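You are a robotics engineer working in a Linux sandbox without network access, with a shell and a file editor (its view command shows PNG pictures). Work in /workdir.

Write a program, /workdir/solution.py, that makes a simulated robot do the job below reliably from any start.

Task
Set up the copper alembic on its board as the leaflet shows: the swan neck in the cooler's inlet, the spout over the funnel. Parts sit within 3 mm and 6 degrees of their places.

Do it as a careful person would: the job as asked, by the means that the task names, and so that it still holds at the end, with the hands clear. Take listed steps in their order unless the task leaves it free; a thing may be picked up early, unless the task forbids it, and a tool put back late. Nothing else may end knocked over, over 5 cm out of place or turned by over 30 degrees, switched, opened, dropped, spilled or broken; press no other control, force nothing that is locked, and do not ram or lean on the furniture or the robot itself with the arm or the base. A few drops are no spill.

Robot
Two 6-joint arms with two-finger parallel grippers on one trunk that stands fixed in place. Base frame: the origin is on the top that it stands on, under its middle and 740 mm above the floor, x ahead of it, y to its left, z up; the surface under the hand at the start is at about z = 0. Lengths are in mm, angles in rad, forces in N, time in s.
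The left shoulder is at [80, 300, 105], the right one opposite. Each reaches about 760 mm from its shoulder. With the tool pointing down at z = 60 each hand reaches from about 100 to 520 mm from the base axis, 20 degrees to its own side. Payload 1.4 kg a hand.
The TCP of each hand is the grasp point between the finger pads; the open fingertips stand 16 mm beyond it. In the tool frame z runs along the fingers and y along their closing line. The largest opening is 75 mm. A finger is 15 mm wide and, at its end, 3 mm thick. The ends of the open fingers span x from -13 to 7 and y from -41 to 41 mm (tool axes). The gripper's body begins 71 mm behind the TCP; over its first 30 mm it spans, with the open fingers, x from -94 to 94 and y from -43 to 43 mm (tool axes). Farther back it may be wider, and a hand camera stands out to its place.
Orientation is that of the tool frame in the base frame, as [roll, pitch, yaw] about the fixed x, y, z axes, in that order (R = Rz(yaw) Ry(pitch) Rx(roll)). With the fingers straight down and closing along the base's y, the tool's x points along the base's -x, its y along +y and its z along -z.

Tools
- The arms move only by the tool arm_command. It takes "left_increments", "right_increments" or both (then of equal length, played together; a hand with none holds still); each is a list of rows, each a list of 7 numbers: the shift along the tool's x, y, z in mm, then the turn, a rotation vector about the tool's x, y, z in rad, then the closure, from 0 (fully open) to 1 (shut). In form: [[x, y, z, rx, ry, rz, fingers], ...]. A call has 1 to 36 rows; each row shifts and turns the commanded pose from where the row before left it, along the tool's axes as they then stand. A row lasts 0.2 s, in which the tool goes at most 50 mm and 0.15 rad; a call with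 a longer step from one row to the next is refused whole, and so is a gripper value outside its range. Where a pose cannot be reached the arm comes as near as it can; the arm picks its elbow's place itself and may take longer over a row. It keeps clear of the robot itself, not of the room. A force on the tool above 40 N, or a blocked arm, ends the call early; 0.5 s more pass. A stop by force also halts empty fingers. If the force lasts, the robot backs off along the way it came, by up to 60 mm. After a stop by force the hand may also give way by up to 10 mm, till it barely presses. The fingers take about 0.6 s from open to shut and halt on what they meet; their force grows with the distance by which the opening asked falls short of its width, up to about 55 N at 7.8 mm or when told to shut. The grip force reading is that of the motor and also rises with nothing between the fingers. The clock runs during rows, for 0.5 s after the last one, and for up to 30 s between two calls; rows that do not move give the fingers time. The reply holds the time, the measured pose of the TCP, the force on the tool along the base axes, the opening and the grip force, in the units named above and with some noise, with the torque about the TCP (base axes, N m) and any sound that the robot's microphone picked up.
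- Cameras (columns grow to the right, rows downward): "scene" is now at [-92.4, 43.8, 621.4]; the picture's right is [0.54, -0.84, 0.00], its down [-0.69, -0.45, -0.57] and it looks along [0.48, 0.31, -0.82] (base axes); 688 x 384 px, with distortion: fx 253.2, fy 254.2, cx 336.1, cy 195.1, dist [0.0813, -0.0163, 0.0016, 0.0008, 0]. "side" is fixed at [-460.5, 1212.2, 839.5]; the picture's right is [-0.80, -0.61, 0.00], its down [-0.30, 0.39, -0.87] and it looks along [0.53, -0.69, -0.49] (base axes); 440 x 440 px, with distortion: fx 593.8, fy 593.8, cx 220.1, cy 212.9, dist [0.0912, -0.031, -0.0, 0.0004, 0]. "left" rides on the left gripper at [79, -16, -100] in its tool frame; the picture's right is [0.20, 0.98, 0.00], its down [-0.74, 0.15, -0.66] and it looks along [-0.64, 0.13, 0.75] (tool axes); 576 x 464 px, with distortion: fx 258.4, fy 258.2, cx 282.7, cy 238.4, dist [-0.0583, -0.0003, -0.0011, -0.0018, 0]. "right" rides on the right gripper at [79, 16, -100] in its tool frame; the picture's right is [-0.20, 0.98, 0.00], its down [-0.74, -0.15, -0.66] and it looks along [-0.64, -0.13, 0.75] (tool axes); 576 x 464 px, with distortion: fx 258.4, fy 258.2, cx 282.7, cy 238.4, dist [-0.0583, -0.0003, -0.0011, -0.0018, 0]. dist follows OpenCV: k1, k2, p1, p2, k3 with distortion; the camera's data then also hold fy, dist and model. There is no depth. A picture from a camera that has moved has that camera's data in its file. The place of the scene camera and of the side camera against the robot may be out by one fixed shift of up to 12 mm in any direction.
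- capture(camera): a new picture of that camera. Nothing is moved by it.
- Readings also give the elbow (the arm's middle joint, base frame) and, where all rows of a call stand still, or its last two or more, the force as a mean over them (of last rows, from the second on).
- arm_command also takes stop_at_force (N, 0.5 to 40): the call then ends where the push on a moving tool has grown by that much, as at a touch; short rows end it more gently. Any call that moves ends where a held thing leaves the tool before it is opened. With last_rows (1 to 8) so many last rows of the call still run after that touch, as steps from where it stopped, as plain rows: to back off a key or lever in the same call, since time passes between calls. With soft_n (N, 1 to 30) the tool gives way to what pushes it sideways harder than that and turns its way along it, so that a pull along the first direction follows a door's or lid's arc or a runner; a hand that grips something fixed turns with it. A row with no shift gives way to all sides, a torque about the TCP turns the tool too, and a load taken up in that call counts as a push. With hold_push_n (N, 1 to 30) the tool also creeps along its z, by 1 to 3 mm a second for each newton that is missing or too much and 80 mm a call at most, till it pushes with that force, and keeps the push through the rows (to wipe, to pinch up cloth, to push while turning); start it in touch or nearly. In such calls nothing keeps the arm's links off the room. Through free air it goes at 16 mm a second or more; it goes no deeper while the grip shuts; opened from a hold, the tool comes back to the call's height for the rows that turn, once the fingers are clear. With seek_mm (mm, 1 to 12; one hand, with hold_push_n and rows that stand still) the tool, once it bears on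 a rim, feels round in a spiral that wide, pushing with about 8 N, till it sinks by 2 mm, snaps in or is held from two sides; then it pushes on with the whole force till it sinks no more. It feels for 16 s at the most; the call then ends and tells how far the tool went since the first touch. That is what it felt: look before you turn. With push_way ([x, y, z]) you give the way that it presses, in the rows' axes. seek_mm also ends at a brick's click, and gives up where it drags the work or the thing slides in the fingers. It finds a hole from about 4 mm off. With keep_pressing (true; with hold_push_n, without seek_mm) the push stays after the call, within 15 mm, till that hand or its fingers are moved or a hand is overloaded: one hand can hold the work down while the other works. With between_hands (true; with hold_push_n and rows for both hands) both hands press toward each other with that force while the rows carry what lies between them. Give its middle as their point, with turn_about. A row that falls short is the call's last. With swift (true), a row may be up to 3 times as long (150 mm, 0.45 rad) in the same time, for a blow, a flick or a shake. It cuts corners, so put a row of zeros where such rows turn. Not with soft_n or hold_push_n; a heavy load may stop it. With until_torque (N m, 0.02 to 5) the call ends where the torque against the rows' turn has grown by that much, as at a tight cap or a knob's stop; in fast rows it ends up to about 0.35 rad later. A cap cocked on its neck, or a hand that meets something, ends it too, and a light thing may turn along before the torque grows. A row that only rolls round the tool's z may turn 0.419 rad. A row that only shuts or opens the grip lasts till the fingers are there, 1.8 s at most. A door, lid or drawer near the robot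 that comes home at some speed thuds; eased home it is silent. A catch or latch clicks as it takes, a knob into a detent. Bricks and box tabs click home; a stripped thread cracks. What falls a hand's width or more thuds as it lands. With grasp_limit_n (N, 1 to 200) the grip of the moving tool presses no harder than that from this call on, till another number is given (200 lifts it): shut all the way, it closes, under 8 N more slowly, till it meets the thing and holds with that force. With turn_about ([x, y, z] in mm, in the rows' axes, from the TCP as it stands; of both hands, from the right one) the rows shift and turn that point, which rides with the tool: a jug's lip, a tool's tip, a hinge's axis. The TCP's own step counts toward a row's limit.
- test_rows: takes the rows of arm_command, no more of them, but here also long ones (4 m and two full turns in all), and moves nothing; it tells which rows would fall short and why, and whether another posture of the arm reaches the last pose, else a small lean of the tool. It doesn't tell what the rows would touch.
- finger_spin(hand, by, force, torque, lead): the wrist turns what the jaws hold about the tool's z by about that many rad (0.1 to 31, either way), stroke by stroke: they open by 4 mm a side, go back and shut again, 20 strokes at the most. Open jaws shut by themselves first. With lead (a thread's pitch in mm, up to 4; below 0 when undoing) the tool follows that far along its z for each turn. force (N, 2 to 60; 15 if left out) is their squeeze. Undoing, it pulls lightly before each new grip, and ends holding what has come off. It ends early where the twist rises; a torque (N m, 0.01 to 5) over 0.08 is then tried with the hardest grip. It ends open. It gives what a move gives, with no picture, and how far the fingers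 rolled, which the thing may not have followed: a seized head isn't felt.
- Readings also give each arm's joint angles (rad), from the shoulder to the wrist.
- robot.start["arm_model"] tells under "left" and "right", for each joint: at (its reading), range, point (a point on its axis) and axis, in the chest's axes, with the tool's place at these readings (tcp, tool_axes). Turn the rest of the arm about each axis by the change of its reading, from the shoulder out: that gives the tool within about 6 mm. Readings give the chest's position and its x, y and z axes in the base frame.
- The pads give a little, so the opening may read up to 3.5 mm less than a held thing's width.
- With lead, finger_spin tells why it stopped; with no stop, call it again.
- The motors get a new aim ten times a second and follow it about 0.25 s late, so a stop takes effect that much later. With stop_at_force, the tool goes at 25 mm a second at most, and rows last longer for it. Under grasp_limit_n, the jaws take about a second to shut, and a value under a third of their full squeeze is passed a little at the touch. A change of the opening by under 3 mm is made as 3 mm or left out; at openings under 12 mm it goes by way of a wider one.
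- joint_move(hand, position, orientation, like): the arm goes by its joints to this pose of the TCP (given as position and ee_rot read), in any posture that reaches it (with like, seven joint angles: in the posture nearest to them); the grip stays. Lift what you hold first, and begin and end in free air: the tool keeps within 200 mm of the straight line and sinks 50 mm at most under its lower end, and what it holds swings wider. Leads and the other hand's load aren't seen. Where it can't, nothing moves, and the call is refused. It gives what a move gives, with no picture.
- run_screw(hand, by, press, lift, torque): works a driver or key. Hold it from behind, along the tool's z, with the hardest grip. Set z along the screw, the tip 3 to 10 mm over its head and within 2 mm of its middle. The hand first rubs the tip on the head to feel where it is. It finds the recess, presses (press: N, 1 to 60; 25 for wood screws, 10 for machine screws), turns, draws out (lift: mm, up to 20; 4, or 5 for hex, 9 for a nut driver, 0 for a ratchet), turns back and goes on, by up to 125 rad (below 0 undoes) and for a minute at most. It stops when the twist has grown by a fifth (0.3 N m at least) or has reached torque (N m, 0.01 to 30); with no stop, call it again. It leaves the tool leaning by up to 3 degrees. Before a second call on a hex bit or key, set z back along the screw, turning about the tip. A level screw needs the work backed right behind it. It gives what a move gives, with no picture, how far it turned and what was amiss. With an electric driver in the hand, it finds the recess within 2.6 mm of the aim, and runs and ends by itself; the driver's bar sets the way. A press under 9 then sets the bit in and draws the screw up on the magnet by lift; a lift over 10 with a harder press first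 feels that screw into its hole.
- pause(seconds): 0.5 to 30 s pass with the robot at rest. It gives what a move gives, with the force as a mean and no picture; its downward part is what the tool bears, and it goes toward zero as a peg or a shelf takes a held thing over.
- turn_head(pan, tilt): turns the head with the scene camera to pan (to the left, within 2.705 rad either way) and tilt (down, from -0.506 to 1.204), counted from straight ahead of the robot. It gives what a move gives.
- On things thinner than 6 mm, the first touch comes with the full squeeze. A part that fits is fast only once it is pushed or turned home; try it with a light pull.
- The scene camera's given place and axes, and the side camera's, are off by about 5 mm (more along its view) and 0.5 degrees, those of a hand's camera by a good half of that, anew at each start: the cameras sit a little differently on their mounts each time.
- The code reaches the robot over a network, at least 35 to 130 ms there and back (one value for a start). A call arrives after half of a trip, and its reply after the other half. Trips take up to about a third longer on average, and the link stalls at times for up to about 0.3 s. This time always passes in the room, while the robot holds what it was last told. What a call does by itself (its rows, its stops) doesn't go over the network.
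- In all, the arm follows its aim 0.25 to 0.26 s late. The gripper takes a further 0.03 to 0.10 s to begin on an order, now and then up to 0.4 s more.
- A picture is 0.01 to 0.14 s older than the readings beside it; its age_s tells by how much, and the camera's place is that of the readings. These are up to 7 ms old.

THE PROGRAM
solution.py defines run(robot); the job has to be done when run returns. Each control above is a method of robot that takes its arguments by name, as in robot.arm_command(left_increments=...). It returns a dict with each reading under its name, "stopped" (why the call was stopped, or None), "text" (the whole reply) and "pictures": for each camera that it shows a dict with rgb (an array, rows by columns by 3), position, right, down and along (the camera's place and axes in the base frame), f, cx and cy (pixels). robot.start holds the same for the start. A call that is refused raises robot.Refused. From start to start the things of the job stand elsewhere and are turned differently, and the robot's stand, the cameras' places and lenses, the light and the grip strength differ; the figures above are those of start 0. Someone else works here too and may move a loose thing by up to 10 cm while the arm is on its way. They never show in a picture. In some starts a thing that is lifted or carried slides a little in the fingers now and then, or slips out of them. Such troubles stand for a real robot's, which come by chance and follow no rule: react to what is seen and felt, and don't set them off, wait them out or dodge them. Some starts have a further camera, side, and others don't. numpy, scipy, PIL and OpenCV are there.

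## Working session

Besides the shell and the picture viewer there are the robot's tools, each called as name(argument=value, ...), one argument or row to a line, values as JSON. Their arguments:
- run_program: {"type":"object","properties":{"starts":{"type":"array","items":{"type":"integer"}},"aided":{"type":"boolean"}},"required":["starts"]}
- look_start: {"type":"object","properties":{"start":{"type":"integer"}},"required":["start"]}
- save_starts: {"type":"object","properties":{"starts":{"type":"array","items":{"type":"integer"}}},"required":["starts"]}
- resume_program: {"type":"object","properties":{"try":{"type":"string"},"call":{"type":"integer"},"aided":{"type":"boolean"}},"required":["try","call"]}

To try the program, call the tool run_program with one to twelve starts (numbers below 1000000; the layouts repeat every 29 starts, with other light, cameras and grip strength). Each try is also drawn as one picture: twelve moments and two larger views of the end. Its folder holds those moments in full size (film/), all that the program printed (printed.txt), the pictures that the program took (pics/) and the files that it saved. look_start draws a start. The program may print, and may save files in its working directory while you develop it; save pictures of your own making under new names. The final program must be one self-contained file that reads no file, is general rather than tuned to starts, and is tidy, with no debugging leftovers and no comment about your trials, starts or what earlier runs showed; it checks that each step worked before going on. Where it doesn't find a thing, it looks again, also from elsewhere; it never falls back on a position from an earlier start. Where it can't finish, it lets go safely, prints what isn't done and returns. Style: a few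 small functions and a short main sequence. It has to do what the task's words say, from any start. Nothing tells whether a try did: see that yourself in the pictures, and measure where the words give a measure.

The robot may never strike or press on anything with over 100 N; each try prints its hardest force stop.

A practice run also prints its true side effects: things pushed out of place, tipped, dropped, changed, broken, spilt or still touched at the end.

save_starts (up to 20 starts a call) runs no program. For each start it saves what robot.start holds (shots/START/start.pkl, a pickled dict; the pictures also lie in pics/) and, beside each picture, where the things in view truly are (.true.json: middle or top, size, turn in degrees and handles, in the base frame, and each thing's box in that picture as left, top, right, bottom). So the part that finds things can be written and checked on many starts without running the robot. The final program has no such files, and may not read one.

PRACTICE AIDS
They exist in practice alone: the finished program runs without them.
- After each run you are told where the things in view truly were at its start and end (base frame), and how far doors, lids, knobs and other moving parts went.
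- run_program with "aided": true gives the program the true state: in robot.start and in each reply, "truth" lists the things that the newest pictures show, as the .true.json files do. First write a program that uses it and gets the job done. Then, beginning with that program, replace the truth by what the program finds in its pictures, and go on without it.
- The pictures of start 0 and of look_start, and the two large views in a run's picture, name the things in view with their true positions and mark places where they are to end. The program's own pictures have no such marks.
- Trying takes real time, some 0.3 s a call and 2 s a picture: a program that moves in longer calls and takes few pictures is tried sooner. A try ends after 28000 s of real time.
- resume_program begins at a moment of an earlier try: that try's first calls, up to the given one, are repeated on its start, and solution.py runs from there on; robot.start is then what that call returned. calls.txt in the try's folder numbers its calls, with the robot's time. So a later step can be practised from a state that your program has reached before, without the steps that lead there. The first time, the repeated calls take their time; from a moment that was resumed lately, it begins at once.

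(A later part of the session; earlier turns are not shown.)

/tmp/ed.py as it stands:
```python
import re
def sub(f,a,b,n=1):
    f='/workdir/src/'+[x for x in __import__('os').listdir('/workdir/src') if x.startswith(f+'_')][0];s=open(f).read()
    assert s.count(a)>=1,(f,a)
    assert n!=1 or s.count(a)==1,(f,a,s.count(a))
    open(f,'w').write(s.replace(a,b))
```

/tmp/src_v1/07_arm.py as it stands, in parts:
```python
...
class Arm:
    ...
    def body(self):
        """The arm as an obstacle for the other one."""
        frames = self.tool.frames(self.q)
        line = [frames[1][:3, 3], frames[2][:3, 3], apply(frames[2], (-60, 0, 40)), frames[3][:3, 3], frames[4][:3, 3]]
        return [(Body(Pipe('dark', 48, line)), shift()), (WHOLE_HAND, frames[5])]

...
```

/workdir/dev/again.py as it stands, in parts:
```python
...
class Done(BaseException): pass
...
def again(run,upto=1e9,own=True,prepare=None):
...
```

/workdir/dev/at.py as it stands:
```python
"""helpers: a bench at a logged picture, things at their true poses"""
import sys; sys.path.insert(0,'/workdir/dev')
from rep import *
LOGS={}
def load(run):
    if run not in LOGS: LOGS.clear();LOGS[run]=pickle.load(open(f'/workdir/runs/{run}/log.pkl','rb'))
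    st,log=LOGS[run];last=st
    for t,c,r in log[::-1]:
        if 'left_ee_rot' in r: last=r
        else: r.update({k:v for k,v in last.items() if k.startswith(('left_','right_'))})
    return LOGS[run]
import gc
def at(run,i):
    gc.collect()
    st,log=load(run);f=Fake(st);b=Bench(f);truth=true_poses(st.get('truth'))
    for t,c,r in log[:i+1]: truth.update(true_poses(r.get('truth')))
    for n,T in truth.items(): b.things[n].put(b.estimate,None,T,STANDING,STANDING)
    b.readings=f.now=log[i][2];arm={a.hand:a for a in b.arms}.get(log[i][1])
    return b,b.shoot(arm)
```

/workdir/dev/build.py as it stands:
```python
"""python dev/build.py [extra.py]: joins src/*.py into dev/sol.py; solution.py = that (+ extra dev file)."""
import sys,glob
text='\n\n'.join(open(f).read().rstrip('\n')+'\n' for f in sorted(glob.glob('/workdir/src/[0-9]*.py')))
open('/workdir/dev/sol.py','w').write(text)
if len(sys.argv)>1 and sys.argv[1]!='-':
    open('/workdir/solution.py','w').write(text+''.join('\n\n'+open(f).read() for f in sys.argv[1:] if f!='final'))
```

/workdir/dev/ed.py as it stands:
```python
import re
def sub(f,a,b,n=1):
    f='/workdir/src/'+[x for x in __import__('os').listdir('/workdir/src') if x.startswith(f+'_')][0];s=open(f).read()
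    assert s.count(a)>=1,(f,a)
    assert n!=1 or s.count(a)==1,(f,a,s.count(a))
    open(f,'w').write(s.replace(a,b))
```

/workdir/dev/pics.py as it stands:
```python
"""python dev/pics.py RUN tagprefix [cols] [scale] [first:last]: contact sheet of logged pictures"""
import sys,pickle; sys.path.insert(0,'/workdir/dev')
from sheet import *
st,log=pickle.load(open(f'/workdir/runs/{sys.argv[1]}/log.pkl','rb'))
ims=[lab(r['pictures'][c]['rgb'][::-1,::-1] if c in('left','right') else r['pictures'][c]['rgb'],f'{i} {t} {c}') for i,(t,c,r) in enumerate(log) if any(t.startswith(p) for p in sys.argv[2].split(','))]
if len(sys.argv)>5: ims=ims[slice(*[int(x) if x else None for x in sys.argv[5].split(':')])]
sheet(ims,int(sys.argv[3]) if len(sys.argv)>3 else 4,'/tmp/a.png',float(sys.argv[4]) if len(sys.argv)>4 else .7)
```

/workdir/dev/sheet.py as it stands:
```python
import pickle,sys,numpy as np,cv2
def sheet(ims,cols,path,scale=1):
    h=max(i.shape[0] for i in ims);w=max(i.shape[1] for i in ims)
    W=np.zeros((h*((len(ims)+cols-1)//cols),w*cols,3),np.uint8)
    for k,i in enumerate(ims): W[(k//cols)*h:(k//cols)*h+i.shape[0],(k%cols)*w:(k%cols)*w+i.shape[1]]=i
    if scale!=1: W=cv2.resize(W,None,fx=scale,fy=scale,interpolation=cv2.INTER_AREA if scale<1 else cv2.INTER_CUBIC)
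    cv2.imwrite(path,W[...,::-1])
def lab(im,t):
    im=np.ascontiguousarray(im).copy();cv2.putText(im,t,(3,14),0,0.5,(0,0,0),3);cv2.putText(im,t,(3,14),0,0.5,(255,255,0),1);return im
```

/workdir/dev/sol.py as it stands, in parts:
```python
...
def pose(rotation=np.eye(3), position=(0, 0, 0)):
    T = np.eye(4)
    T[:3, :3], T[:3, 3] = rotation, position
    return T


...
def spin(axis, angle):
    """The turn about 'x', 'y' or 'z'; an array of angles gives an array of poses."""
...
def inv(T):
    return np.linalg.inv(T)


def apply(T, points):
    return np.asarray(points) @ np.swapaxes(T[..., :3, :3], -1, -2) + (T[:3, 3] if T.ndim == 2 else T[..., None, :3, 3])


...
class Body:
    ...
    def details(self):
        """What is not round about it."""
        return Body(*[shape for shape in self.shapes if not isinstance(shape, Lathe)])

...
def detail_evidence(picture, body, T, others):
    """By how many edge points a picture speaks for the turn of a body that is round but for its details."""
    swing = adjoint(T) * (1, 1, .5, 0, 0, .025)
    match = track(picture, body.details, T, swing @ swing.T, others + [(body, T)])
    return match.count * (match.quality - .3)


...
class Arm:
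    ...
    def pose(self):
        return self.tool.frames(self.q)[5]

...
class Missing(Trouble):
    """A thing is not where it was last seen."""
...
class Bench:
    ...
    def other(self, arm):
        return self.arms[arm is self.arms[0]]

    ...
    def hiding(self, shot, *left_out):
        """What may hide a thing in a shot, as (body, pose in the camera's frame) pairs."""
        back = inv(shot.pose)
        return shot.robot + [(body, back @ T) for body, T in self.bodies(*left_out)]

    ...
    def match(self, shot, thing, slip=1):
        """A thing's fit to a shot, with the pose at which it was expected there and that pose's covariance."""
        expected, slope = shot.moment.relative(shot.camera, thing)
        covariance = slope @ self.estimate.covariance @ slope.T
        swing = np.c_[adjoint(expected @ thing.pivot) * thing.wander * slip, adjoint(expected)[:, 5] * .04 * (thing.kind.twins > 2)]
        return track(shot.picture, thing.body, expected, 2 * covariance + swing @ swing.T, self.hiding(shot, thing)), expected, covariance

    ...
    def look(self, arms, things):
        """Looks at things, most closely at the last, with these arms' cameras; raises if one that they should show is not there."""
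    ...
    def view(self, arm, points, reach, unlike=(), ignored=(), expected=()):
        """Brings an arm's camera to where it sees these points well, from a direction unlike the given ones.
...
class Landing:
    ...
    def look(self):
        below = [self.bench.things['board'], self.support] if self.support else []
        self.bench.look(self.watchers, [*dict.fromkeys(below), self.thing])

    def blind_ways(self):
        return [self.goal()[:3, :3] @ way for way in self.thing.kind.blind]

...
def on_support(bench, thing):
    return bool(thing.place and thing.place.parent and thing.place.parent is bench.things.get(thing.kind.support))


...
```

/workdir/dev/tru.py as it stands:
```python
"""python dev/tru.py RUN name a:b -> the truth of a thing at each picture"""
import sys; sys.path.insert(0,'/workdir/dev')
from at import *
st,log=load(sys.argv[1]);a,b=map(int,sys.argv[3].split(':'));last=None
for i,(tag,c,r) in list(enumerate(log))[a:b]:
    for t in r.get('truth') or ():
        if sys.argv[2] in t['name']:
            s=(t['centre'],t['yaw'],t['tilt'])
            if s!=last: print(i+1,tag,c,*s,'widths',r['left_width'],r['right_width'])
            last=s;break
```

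```bash
cd /workdir; grep -v weak runs/037_start212/trace.txt | grep -A45 "handover tripod" | cut -c1-170 | head -60; grep -v weak runs/037_start212/trace.txt | grep -B6 -A12 "cooler is not seen" | cut -c1-170
```

```text
-- handover tripod call 162 pic 50
   plan merit 0.34 [276.4  59.2 355.3]
-- take tripod call 166 pic 51
   plan right merit 0.00 tilt 28 Grip(y=39, z=77, width=16, opening=42, merit=1.0, roll=0.0) False
-- recover the tripod is not seen call 187 pic 59
   in hand True
-- handover tripod call 191 pic 61
   plan merit 0.33 [224.4  46.4 148.1]
-- take tripod call 194 pic 62
   plan left merit 0.00 tilt 21 Grip(y=39, z=77, width=16, opening=42, merit=1.0, roll=0.0) False
-- put tripod call 216 pic 71
   plan merit 0.82 False
   side 5.41 height 45.22 2
   side 1.67 height 16.52 2
   side 0.74 height 16.50 2
   side 0.23 height 0.20 2
   release side 0.23 height 0.20 force [0.5, 0.4, -0.2]
   DONE tripod est [-0.2  0.2  0.3  0.1  0.1] true [-69.6  20.2  11. ] 453s unknowns 248
-- take pot call 261 pic 82
   plan left merit 0.95 tilt 28 Grip(y=0, z=90, width=55, opening=75.0, merit=1.0, roll=0.0) False
-- put pot call 280 pic 87
   plan merit 0.99 False
   side 2.39 height 42.08 2
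   side 0.73 height 11.61 2
   side 0.98 height 1.49 2
   release side 0.19 height 0.87 force [-0.8, -1.3, -1.1]
   DONE pot est [-0.3  0.1  0.3  0.4  0.2] true [-69.6  20.2  83. ] 497s unknowns 260
-- take sieve call 308 pic 96
   plan left merit 0.77 tilt 28 Grip(y=0, z=39.5, width=14, opening=44, merit=1.0, roll=0.0) False
-- put sieve call 326 pic 101
   plan merit 0.79 False
   side 0.64 height 47.79 2
   side 0.65 height 19.60 2
   side 0.47 height 1.86 2
   release side 0.29 height 0.35 force [0.7, -0.5, 2.5]
   DONE sieve est [ 0.4 -0.2  0.3 -0.1 -0.2] true [-69.6  20.2 159. ] 539s unknowns 272
-- take column call 355 pic 110
   plan left merit 0.97 tilt 28 Grip(y=0, z=50, width=52, opening=75.0, merit=1.0, roll=0.0) False
-- put column call 376 pic 115
   plan merit 0.97 False
   side 1.64 height 47.56 2
   side 0.56 height 15.15 2
   side 0.57 height 0.49 2
   release side 0.63 height 0.00 force [1.5, -0.3, -0.4]
   DONE column est [-0.8 -0.   0.   0.1  0.1] true [-70.6  20.1 166. ] 593s unknowns 284
-- take pillar call 424 pic 124
   plan left merit 0.86 tilt 42 Grip(y=0, z=102, width=32, opening=62, merit=1.0, roll=0.0) False
-- put pillar call 446 pic 129
   plan merit 0.92 False
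   side 3.53 height 50.48 1
   side 0.29 height 17.60 1
   side 0.06 height 0.50 1
   side 7.38 height 44.54 1
   side 0.49 height 16.70 1
   side 0.78 height 2.33 1
   release side 1.05 height 1.91 force [2.2, -1.3, 4.2]
-- take cooler call 652 pic 169
   plan left merit 0.96 tilt 28 Grip(y=0, z=64, width=58, opening=75.0, merit=1.0, roll=0.0) False
-- recover the cooler is not seen call 656 pic 170
-- seek cooler call 663 pic 173
   guess 0 [ 149.8 -239.4    0.   -33.6] on None
   guess 14 [ 149.4 -238.8    0.    36.4] on None
   guess 14 [ 147.7 -238.5    0.    37.1] on None
   guess 14 [ 150.4 -242.7    0.    34.7] on None
   guess 14 [ 150.4 -242.7    0.    34.7] on None
   guess 14 [ 147.2 -238.7    0.    36.5] on None
   guess 14 [ 147.2 -238.7    0.    36.4] on None
-- take cooler call 680 pic 179
   plan left merit 0.50 tilt 42 Grip(y=0, z=64, width=58, opening=75.0, merit=1.0, roll=0.0) False
-- put cooler call 708 pic 184
   plan merit 0.70 False
```

```bash
cd /workdir && ulimit -v 1900000; python dev/tru.py 037_start212 coil 160:200 | head; timeout 100 python dev/pics.py 037_start212 "" 3 0.9 171:180
```

```text
161 take cooler right [265.0, -165.0, 50.0] -142.0 0 widths 53.0 74.9
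164 take cooler right [264.0, -165.0, 70.0] -142.0 0 widths 53.0 57.8
165 put cooler right [220.0, -205.0, 93.0] 35.0 2 widths 53.0 57.8
166 put cooler right [216.0, -202.0, 64.0] 34.0 0 widths 53.0 57.8
167 put cooler right [214.0, -202.0, 50.0] 34.0 0 widths 53.0 57.8
170 take cooler scene [161.0, -255.0, 50.0] 35.0 0 widths 75.0 73.7
184 take cooler left [159.0, -250.0, 61.0] 35.0 2 widths 57.6 73.7
185 put cooler left [364.0, 269.0, 215.0] 87.0 2 widths 57.6 73.7
187 put cooler left [355.0, 271.0, 179.0] 86.0 1 widths 57.6 73.7
189 put cooler left [355.0, 270.0, 164.0] 86.0 1 widths 57.6 73.7
```

View /tmp/a.png

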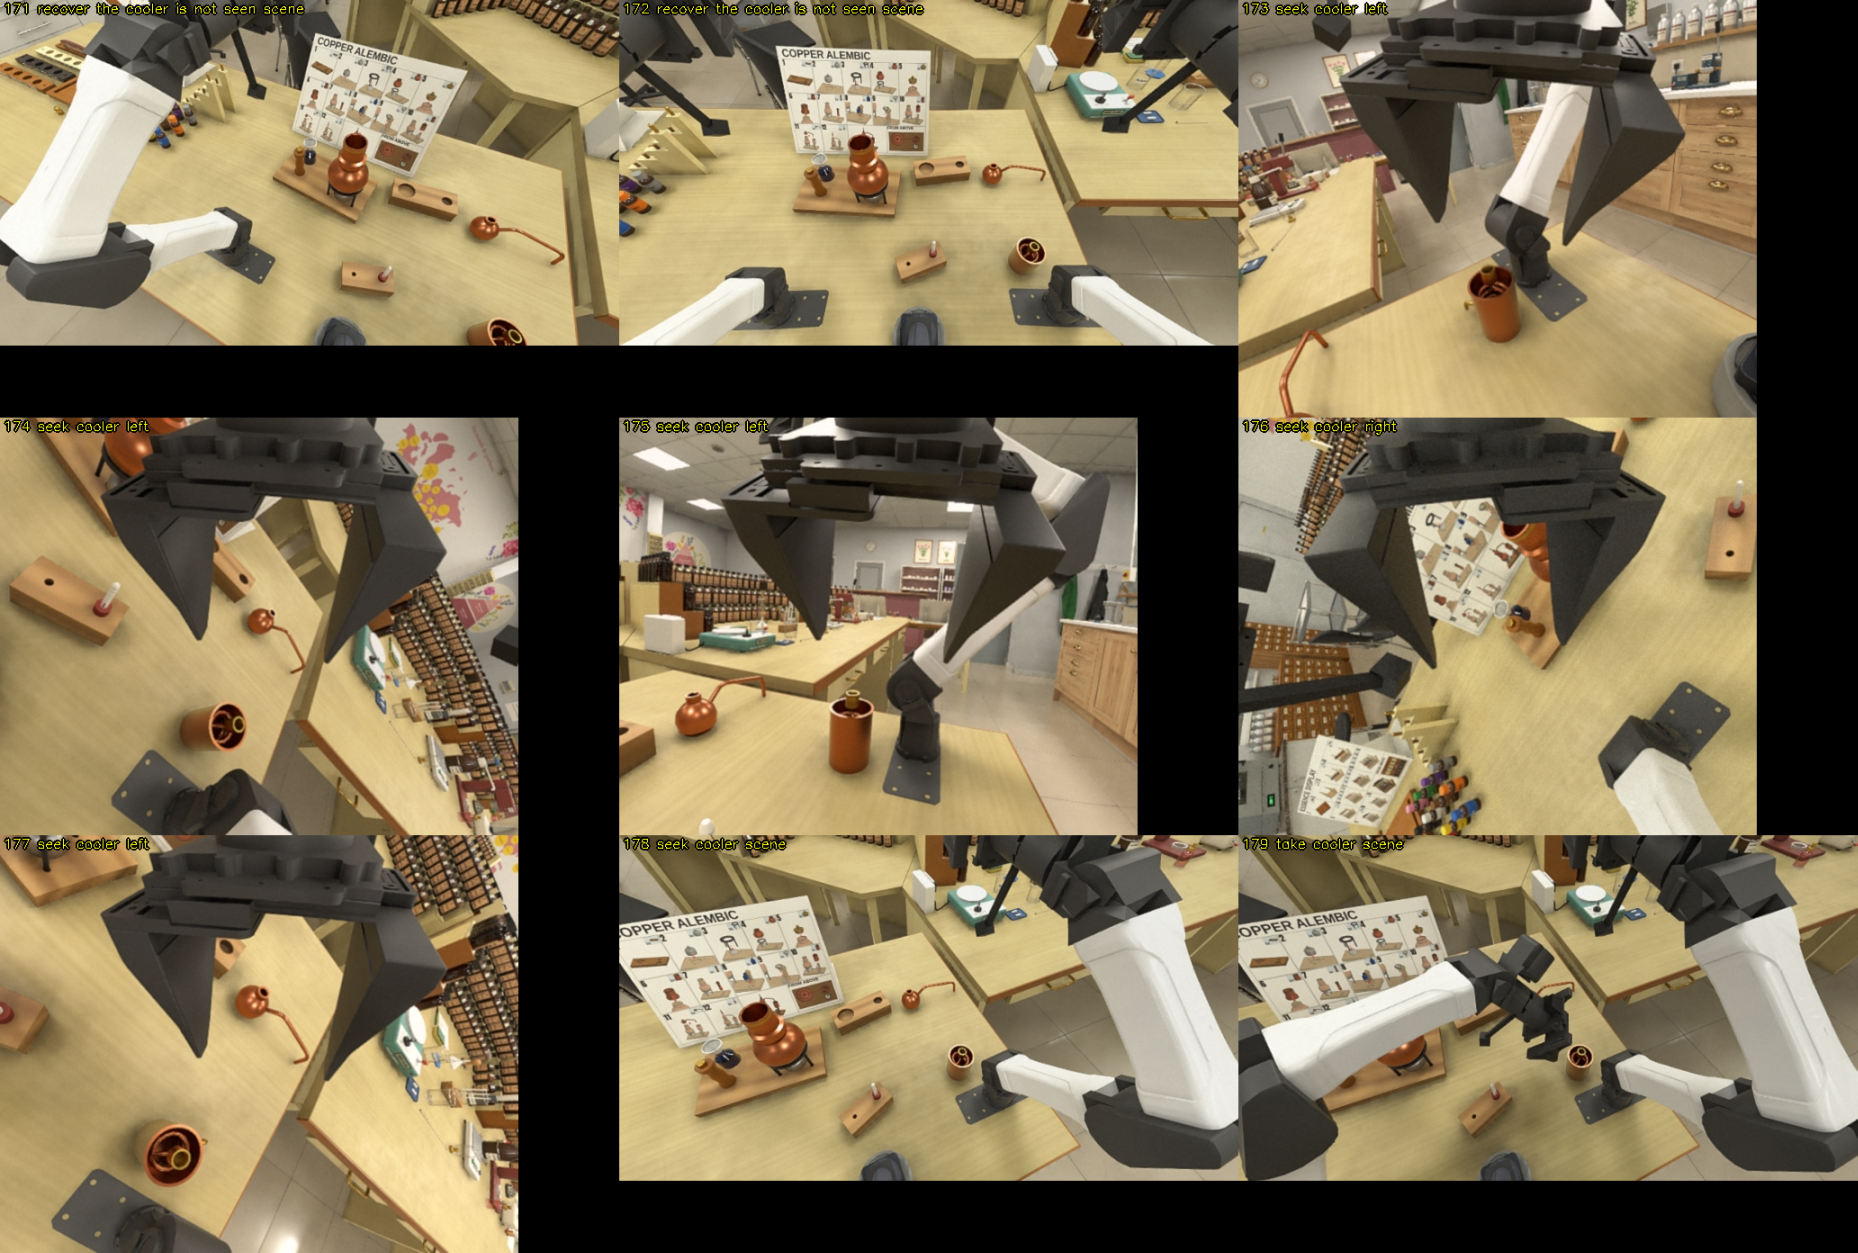

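```bash
cd /workdir && cat > dev/spout.py <<'E'
import sys; sys.path.insert(0,'/workdir/dev')
from again import *
import numpy as np
np.set_printoptions(precision=1,suppress=True,linewidth=200)
class Stop(BaseException): pass
def prep(m,robot):
    ft=m.Bench.follow_turn
    def f(b,shots,thing):
        ft(b,shots,thing)
        if thing.name=='cooler' and len(shots)==1 and m.on_support(b,thing):
            s=shots[0];T=b.match(s,thing)[0].T;h=b.hiding(s,thing)
            print(sys.argv[1],robot.calls,np.array([m.detail_evidence(s.picture,thing.body,T@m.spin('z',t),h) for t in np.radians([0,10,-10,30,-30,60,-60,90,-90,120,-120])]),flush=True)
        if thing.name=='cooler' and robot.calls>1e8: raise Done('x')
    m.Bench.follow_turn=f
    take=m.take
    def t(b,thing,plan):
        if thing.name=='helmet': raise Done('helmet')
        take(b,thing,plan)
    m.take=t
again(sys.argv[1],prepare=prep)
E
export OMP_NUM_THREADS=1 OPENBLAS_NUM_THREADS=1; ulimit -v 1900000; (timeout 570 python dev/spout.py 036_start210 > /tmp/o1 2>&1 & timeout 570 python dev/spout.py 036_start236 > /tmp/o2 2>&1; wait); cat /tmp/o1 /tmp/o2
```

```text
036_start210 651 [ 5.2  8.   7.2 -3.5  0.1 -1.9  0.1 -0.  -0.7 -0.  -0.6]
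helmet 655
column: the column is not seen
036_start236 630 [ 4.6  1.3  2.1  1.2 -1.6 -0.  -0.4 -0.  -0.  -0.  -0. ]
helmet 634
```

```bash
cd /workdir && export OMP_NUM_THREADS=1 OPENBLAS_NUM_THREADS=1; ulimit -v 1900000; (timeout 570 python dev/spout.py 036_start213 > /tmp/o1 2>&1 & timeout 570 python dev/spout.py 036_start214 > /tmp/o2 2>&1; wait); cat /tmp/o1 /tmp/o2
```

```text
tripod: the tripod is not seen
036_start213 723 [10.9  4.8  5.2 -6.5 -0.8 -0.5 -0.  -0.  -0.  -0.  -0. ]
helmet 728
036_start214 519 [ 5.7  3.9  3.9 -0.4 -1.9 -3.  -0.8 -2.1 -0.  -1.9 -0. ]
helmet 524
```

```bash
cd /workdir && cat > /tmp/v.py <<'E'
import pickle,sys,cv2,numpy as np
ims=[]
for s in (210,236,213,214):
    st,log=pickle.load(open(f'/workdir/runs/036_start{s}/log.pkl','rb'))
    i=max(k for k,(t,c,r) in enumerate(log) if t=='put cooler' and c!='scene')
    t,c,r=log[i];ims.append(r['pictures'][c]['rgb'].copy());del log
cv2.imwrite('/tmp/a.png',np.vstack([np.hstack(ims[:2]),np.hstack(ims[2:])])[...,::-1])
E
ulimit -v 1900000; timeout 200 python /tmp/v.py
```

```text
(no output)
```

View /tmp/a.png

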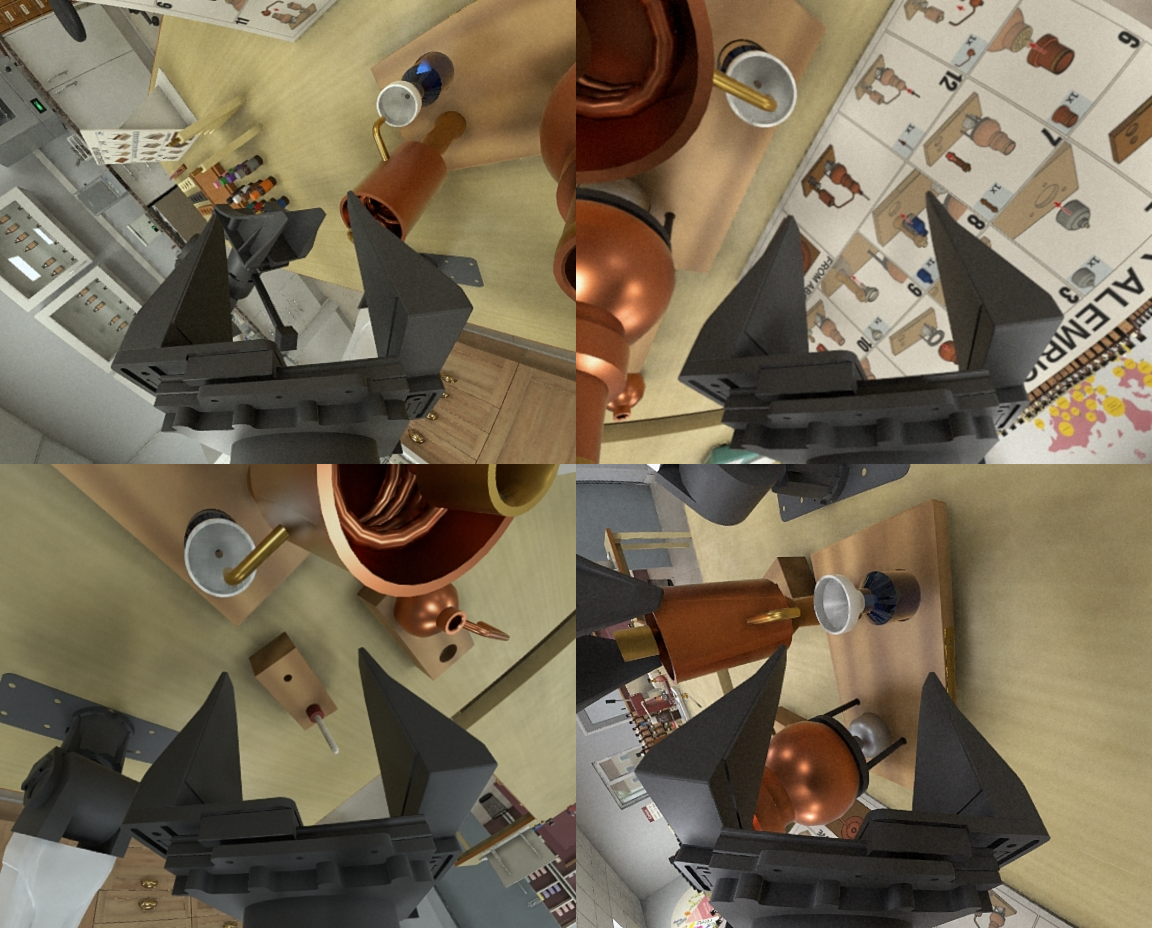

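```bash
cd /workdir && python - <<'E'
import sys; sys.path.insert(0,'dev')
from ed import sub
sub('08','''            else:
                raise Missing(thing)

    def head_shot''','''            else:
                raise Missing(thing)
        return shots

    def head_shot''')
sub('11','''        self.look()
        for arm in (self.arm, self.bench.other(self.arm)) if self.support and self.thing.kind.blind else ():
            with suppress(NoWay):
                self.bench.view(arm, apply(self.bench.pose(self.thing), self.thing.body.details.skin), 110, self.blind_ways())
                return self.bench.look([arm], [self.bench.things['board'], self.thing])
''','''        bench, thing = self.bench, self.thing
        self.look()
        for arm in (self.arm, bench.other(self.arm)) if self.support and thing.kind.blind else ():
            with suppress(NoWay):
                bench.view(arm, apply(bench.pose(thing), thing.body.details.skin), 110, self.blind_ways())
                shot, = bench.look([arm], [bench.things['board'], thing])
                if detail_evidence(shot.picture, thing.body, inv(shot.pose) @ bench.pose(thing), bench.hiding(shot, thing)) < 2:
                    raise Missing(thing)
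                return
''')
E
python dev/build.py dev/watch.py
```

```text
(no output)
```

run_program(
  starts=[215,216,217,219,220,238],
  aided=true,
)

```text
start 215: the program ran to its end; ended at 1324 s after 731 calls; force stops 0; side effects: none; picture: runs/038_start215/film.png
truly, at the start (base frame, mm): still board middle [346.0, -327.0, 12.0], turned -95.0 degrees; spirit burner middle [428.0, -72.0, 26.0], turned -81.0 degrees; burner tripod middle [147.0, -130.0, 40.0], turned 157.0 degrees; copper pot middle [152.0, 67.0, 46.0], turned 74.0 degrees; herb sieve middle [313.0, 59.0, 21.0], turned -167.0 degrees; herb column middle [477.0, 18.0, 31.0], turned 4.0 degrees; cooler pillar middle [390.0, -719.0, 84.0], turned -95.0 degrees; receiver bottle middle [243.0, -560.0, 30.0], turned -111.0 degrees; small funnel middle [108.0, -486.0, 42.0], turned -60.0 degrees; coil cooler middle [294.0, -717.0, 50.0], turned -8.0 degrees; swan neck helmet middle [419.0, -676.0, 52.0], turned -70.0 degrees; still thermometer middle [138.0, -538.0, 58.0], turned -60.0 degrees; essence phial middle [369.0, 275.0, 38.0], turned -90.0 degrees; essence phial middle [369.0, 335.0, 38.0], turned -90.0 degrees; essence phial middle [369.0, 215.0, 38.0], turned -90.0 degrees; essence phial middle [307.0, 275.0, 38.0], turned -90.0 degrees
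truly, at the end (base frame, mm): still board middle [346.0, -327.0, 12.0], turned -95.0 degrees; spirit burner middle [372.0, -260.0, 41.0], turned -106.0 degrees; burner tripod middle [372.0, -260.0, 51.0], turned 145.0 degrees; copper pot middle [372.0, -259.0, 129.0], turned 0.0 degrees; herb sieve middle [372.0, -259.0, 180.0], turned 148.0 degrees; herb column middle [372.0, -259.0, 197.0], turned -32.0 degrees; cooler pillar middle [359.0, -403.0, 67.0], turned -65.0 degrees; receiver bottle middle [302.0, -398.0, 45.0], turned -77.0 degrees; small funnel middle [303.0, -398.0, 77.0], turned 14.0 degrees; coil cooler middle [343.0, -401.0, 163.0], turned -96.0 degrees; swan neck helmet middle [367.0, -320.0, 240.0], turned -95.0 degrees; still thermometer middle [372.0, -259.0, 298.0], turned 44.0 degrees; essence phial middle [307.0, 275.0, 38.0], turned -90.0 degrees; essence phial middle [307.0, 335.0, 38.0], turned -90.0 degrees; essence phial middle [369.0, 275.0, 38.0], turned -90.0 degrees; essence phial middle [369.0, 335.0, 38.0], turned -90.0 degrees
cooler: the cooler is not seen
The alembic is set up.
calls 731 pics 199 1210s cpu 440 405 MB

start 216: the program ran to its end; ended at 1115 s after 746 calls; force stops 0; side effects: none; picture: runs/038_start216/film.png
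truly, at the start (base frame, mm): still board middle [259.0, 207.0, 12.0], turned 97.0 degrees; spirit burner middle [405.0, 349.0, 26.0], turned 129.0 degrees; burner tripod middle [289.0, 440.0, 40.0], turned -118.0 degrees; copper pot middle [93.0, 545.0, 46.0], turned 134.0 degrees; herb sieve middle [497.0, 528.0, 21.0], turned -76.0 degrees; herb column middle [354.0, 630.0, 31.0], turned 125.0 degrees; cooler pillar middle [373.0, -99.0, 84.0], turned -85.0 degrees; receiver bottle middle [266.0, -4.0, 30.0], turned -125.0 degrees; small funnel middle [137.0, 14.0, 42.0], turned -60.0 degrees; coil cooler middle [184.0, -154.0, 50.0], turned -79.0 degrees; swan neck helmet middle [467.0, -266.0, 30.0], turned -77.0 degrees; still thermometer middle [167.0, -38.0, 58.0], turned -60.0 degrees; leaflet middle [591.0, 158.0, 133.0], turned -90.0 degrees; helmet rest middle [369.0, -44.0, 20.0], turned -85.0 degrees; glass rest middle [152.0, -12.0, 20.0], turned -60.0 degrees; stepped side middle [430.0, 715.0, 92.0], turned 180.0 degrees
truly, at the end (base frame, mm): still board middle [259.0, 207.0, 12.0], turned 97.0 degrees; spirit burner middle [248.0, 135.0, 41.0], turned -113.0 degrees; burner tripod middle [248.0, 135.0, 51.0], turned -143.0 degrees; copper pot middle [248.0, 135.0, 129.0], turned 1.0 degrees; herb sieve middle [248.0, 134.0, 180.0], turned -148.0 degrees; herb column middle [248.0, 135.0, 197.0], turned 64.0 degrees; cooler pillar middle [229.0, 278.0, 67.0], turned -2.0 degrees; receiver bottle middle [286.0, 286.0, 45.0], turned -87.0 degrees; small funnel middle [286.0, 286.0, 77.0], turned 18.0 degrees; coil cooler middle [245.0, 280.0, 163.0], turned 99.0 degrees; swan neck helmet middle [240.0, 195.0, 240.0], turned 97.0 degrees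; still thermometer middle [248.0, 135.0, 298.0], turned -29.0 degrees
The alembic is set up.
calls 746 pics 183 972s cpu 289 325 MB

start 217: the program ran to its end; ended at 1332 s after 900 calls; force stops 0; side effects: none; picture: runs/038_start217/film.png
truly, at the start (base frame, mm): still board middle [391.0, 61.0, 12.0], turned 92.0 degrees; spirit burner middle [172.0, 77.0, 26.0], turned -29.0 degrees; burner tripod middle [336.0, 296.0, 40.0], turned -87.0 degrees; copper pot middle [230.0, 431.0, 46.0], turned -161.0 degrees; herb sieve middle [533.0, 369.0, 21.0], turned -147.0 degrees; herb column middle [196.0, 281.0, 31.0], turned -66.0 degrees; cooler pillar middle [439.0, -290.0, 84.0], turned -86.0 degrees; receiver bottle middle [444.0, -362.0, 30.0], turned 42.0 degrees; small funnel middle [147.0, -133.0, 42.0], turned -92.0 degrees; coil cooler middle [305.0, -266.0, 50.0], turned -51.0 degrees; swan neck helmet middle [549.0, -206.0, 46.0], turned -6.0 degrees; still thermometer middle [145.0, -193.0, 58.0], turned -92.0 degrees; helmet rest middle [436.0, -234.0, 20.0], turned -86.0 degrees; stepped side middle [430.0, 565.0, 92.0], turned 180.0 degrees; stepped side middle [495.0, 565.0, 92.0], turned 180.0 degrees; essence phial middle [369.0, 565.0, 38.0], turned -90.0 degrees
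truly, at the end (base frame, mm): still board middle [391.0, 61.0, 12.0], turned 92.0 degrees; spirit burner middle [374.0, -10.0, 41.0], turned -10.0 degrees; burner tripod middle [374.0, -11.0, 51.0], turned -148.0 degrees; copper pot middle [374.0, -11.0, 129.0], turned 91.0 degrees; herb sieve middle [374.0, -10.0, 180.0], turned 163.0 degrees; herb column middle [373.0, -10.0, 197.0], turned -146.0 degrees; cooler pillar middle [369.0, 135.0, 67.0], turned -28.0 degrees; receiver bottle middle [425.0, 137.0, 45.0], turned -147.0 degrees; small funnel middle [425.0, 137.0, 77.0], turned -29.0 degrees; coil cooler middle [385.0, 135.0, 163.0], turned 91.0 degrees; swan neck helmet middle [372.0, 50.0, 240.0], turned 92.0 degrees; still thermometer middle [374.0, -10.0, 298.0], turned -49.0 degrees; helmet rest middle [435.0, -234.0, 20.0], turned -85.0 degrees
The alembic is set up.
calls 900 pics 203 1111s cpu 326 341 MB

start 219: the program ran to its end; ended at 1371 s after 858 calls; force stops 0; side effects: none; picture: runs/038_start219/film.png
truly, at the start (base frame, mm): still board middle [341.0, -289.0, 12.0], turned -97.0 degrees; spirit burner middle [587.0, 55.0, 26.0], turned 11.0 degrees; burner tripod middle [293.0, -56.0, 40.0], turned -97.0 degrees; copper pot middle [169.0, 37.0, 46.0], turned 177.0 degrees; herb sieve middle [366.0, 91.0, 21.0], turned 86.0 degrees; herb column middle [409.0, -70.0, 31.0], turned -89.0 degrees; cooler pillar middle [368.0, -611.0, 84.0], turned -93.0 degrees; receiver bottle middle [113.0, -481.0, 30.0], turned 109.0 degrees; small funnel middle [225.0, -531.0, 42.0], turned -109.0 degrees; coil cooler middle [140.0, -712.0, 50.0], turned 14.0 degrees; swan neck helmet middle [515.0, -602.0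, 30.0], turned 14.0 degrees; still thermometer middle [205.0, -587.0, 58.0], turned -109.0 degrees; essence phial middle [369.0, 275.0, 38.0], turned -90.0 degrees; essence phial middle [369.0, 335.0, 38.0], turned -90.0 degrees; essence phial middle [369.0, 215.0, 38.0], turned -90.0 degrees; essence phial middle [307.0, 275.0, 38.0], turned -90.0 degrees
truly, at the end (base frame, mm): still board middle [341.0, -289.0, 12.0], turned -97.0 degrees; spirit burner middle [369.0, -222.0, 41.0], turned -5.0 degrees; burner tripod middle [369.0, -221.0, 51.0], turned -97.0 degrees; copper pot middle [369.0, -221.0, 129.0], turned 118.0 degrees; herb sieve middle [369.0, -221.0, 180.0], turned 69.0 degrees; herb column middle [369.0, -222.0, 197.0], turned -87.0 degrees; cooler pillar middle [352.0, -366.0, 67.0], turned -67.0 degrees; receiver bottle middle [295.0, -359.0, 45.0], turned -158.0 degrees; small funnel middle [295.0, -359.0, 77.0], turned -61.0 degrees; coil cooler middle [336.0, -364.0, 163.0], turned -97.0 degrees; swan neck helmet middle [363.0, -281.0, 240.0], turned -97.0 degrees; still thermometer middle [370.0, -222.0, 298.0], turned -38.0 degrees; essence phial middle [307.0, 275.0, 38.0], turned -90.0 degrees; essence phial middle [307.0, 335.0, 38.0], turned -90.0 degrees; essence phial middle [369.0, 275.0, 38.0], turned -90.0 degrees; essence phial middle [369.0, 335.0, 38.0], turned -90.0 degrees
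   [83 put burner] stopped in row 2 (right hand): the held thing left the tool; the commanded pose is now the measured one
burner: stopped in row 2 (right hand): the held thing left the tool; the commanded pose is now the measured one
The alembic is set up.
calls 858 pics 210 1193s cpu 383 355 MB

start 220: the program ran to its end; ended at 1338 s after 839 calls; force stops 0; side effects: none; picture: runs/038_start220/film.png
truly, at the start (base frame, mm): still board middle [381.0, 44.0, 12.0], turned -87.0 degrees; spirit burner middle [148.0, 53.0, 26.0], turned -167.0 degrees; burner tripod middle [195.0, 204.0, 40.0], turned 93.0 degrees; copper pot middle [229.0, 356.0, 46.0], turned 177.0 degrees; herb sieve middle [409.0, 294.0, 21.0], turned 8.0 degrees; herb column middle [539.0, 267.0, 31.0], turned -167.0 degrees; cooler pillar middle [386.0, -349.0, 84.0], turned -82.0 degrees; receiver bottle middle [401.0, -422.0, 30.0], turned 140.0 degrees; small funnel middle [191.0, -244.0, 42.0], turned -80.0 degrees; coil cooler middle [283.0, -316.0, 50.0], turned 1.0 degrees; swan neck helmet middle [530.0, -381.0, 30.0], turned -81.0 degrees; still thermometer middle [201.0, -303.0, 58.0], turned -80.0 degrees; helmet rest middle [379.0, -294.0, 20.0], turned -82.0 degrees; stepped side middle [430.0, 465.0, 92.0], turned 180.0 degrees; stepped side middle [495.0, 465.0, 92.0], turned 180.0 degrees; essence phial middle [369.0, 465.0, 38.0], turned -90.0 degrees
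truly, at the end (base frame, mm): still board middle [381.0, 44.0, 12.0], turned -87.0 degrees; spirit burner middle [398.0, 114.0, 41.0], turned 165.0 degrees; burner tripod middle [398.0, 115.0, 51.0], turned 32.0 degrees; copper pot middle [398.0, 116.0, 129.0], turned 134.0 degrees; herb sieve middle [398.0, 115.0, 180.0], turned -50.0 degrees; herb column middle [399.0, 115.0, 197.0], turned 165.0 degrees; cooler pillar middle [405.0, -30.0, 67.0], turned -39.0 degrees; receiver bottle middle [348.0, -32.0, 45.0], turned 34.0 degrees; small funnel middle [348.0, -32.0, 77.0], turned -25.0 degrees; coil cooler middle [388.0, -30.0, 163.0], turned -87.0 degrees; swan neck helmet middle [402.0, 56.0, 240.0], turned -87.0 degrees; still thermometer middle [398.0, 115.0, 298.0], turned -10.0 degrees; helmet rest middle [378.0, -294.0, 20.0], turned -83.0 degrees; glass rest middle [196.0, -273.0, 20.0], turned -80.0 degrees
   [205 put pot] stopped in row 8 (left hand): the held thing left the tool; the commanded pose is now the measured one
pot: stopped in row 8 (left hand): the held thing left the tool; the commanded pose is now the measured one
sieve: the sieve is not seen
The alembic is set up.
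calls 839 pics 198 1158s cpu 358 374 MB

start 238: the simulator could not run this start; take another
```

```bash
cd /workdir; ls runs | tail -12; grep -v weak runs/038_start215/trace.txt | grep -B9 -A12 "cooler is not seen" | cut -c1-170; free -m; df -h /workdir /tmp | cat; du -sh runs
```

```text
035_start208
036_start210
036_start212
036_start213
036_start214
036_start236
037_start212
038_start215
038_start216
038_start217
038_start219
038_start220
   plan right merit 0.70 tilt 21 Grip(y=0, z=44, width=38, opening=64, merit=1.0, roll=0.0) False
-- put funnel call 445 pic 125
   plan merit 0.92 False
   side 2.76 height 53.19 2
   side 1.25 height 24.00 2
   side 0.72 height 24.18 2
   side 0.76 height 0.19 2
   release side 0.63 height 0.99 force [0.1, -0.3, 0.5]
   DONE funnel est [-0.2  0.1 -0.3  0.  -0.2] true [ 74.5 -36.6  55. ] 883s unknowns 272
-- recover the cooler is not seen call 492 pic 135
-- seek cooler call 498 pic 138
   guess 3 [ 290.7 -702.9    0.   114.5] on None
   guess 0 [ 289.7 -704.4    0.   -21.4] on None
   guess 23 [ 289.6 -704.     0.    -6.6] on None
   guess 20 [ 290.7 -704.4    0.   -13. ] on None
   guess 25 [ 289.6 -704.6    0.   -13.2] on None
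-- take cooler call 512 pic 143
   plan right merit 0.47 tilt 28 Grip(y=0, z=64, width=58, opening=75.0, merit=1.0, roll=0.0) True
-- put cooler call 528 pic 148
   plan merit 0.47 True
   side 2.39 height 46.70 1
   side 0.22 height 15.63 1
               total        used        free      shared  buff/cache   available
Mem:            3984         421        2620          13        1202        3562
Swap:              0           0           0
Filesystem      Size  Used Avail Use% Mounted on
/dev/vda        252G   21G   62G  25% /
/dev/vda        252G   21G   62G  25% /
17G	runs
```

```bash
cd /workdir; ls; wc -l src/*.py; cat dev/build.py
```

```text
dev
pics
runs
shots
solution.py
src
start0
truth.pkl
    94 src/01_math.py
   202 src/02_shapes.py
   122 src/03_parts.py
   121 src/04_kin.py
   184 src/05_picture.py
    51 src/05b_colour.py
   135 src/06_fit.py
   225 src/07_arm.py
   213 src/08_bench.py
   156 src/09_find.py
   165 src/10_plan.py
   187 src/11_handle.py
   196 src/12_task.py
  2051 total
"""python dev/build.py [extra.py]: joins src/*.py into dev/sol.py; solution.py = that (+ extra dev file)."""
import sys,glob
text='\n\n'.join(open(f).read().rstrip('\n')+'\n' for f in sorted(glob.glob('/workdir/src/[0-9]*.py')))
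open('/workdir/dev/sol.py','w').write(text)
if len(sys.argv)>1 and sys.argv[1]!='-':
    open('/workdir/solution.py','w').write(text+''.join('\n\n'+open(f).read() for f in sys.argv[1:] if f!='final'))
```

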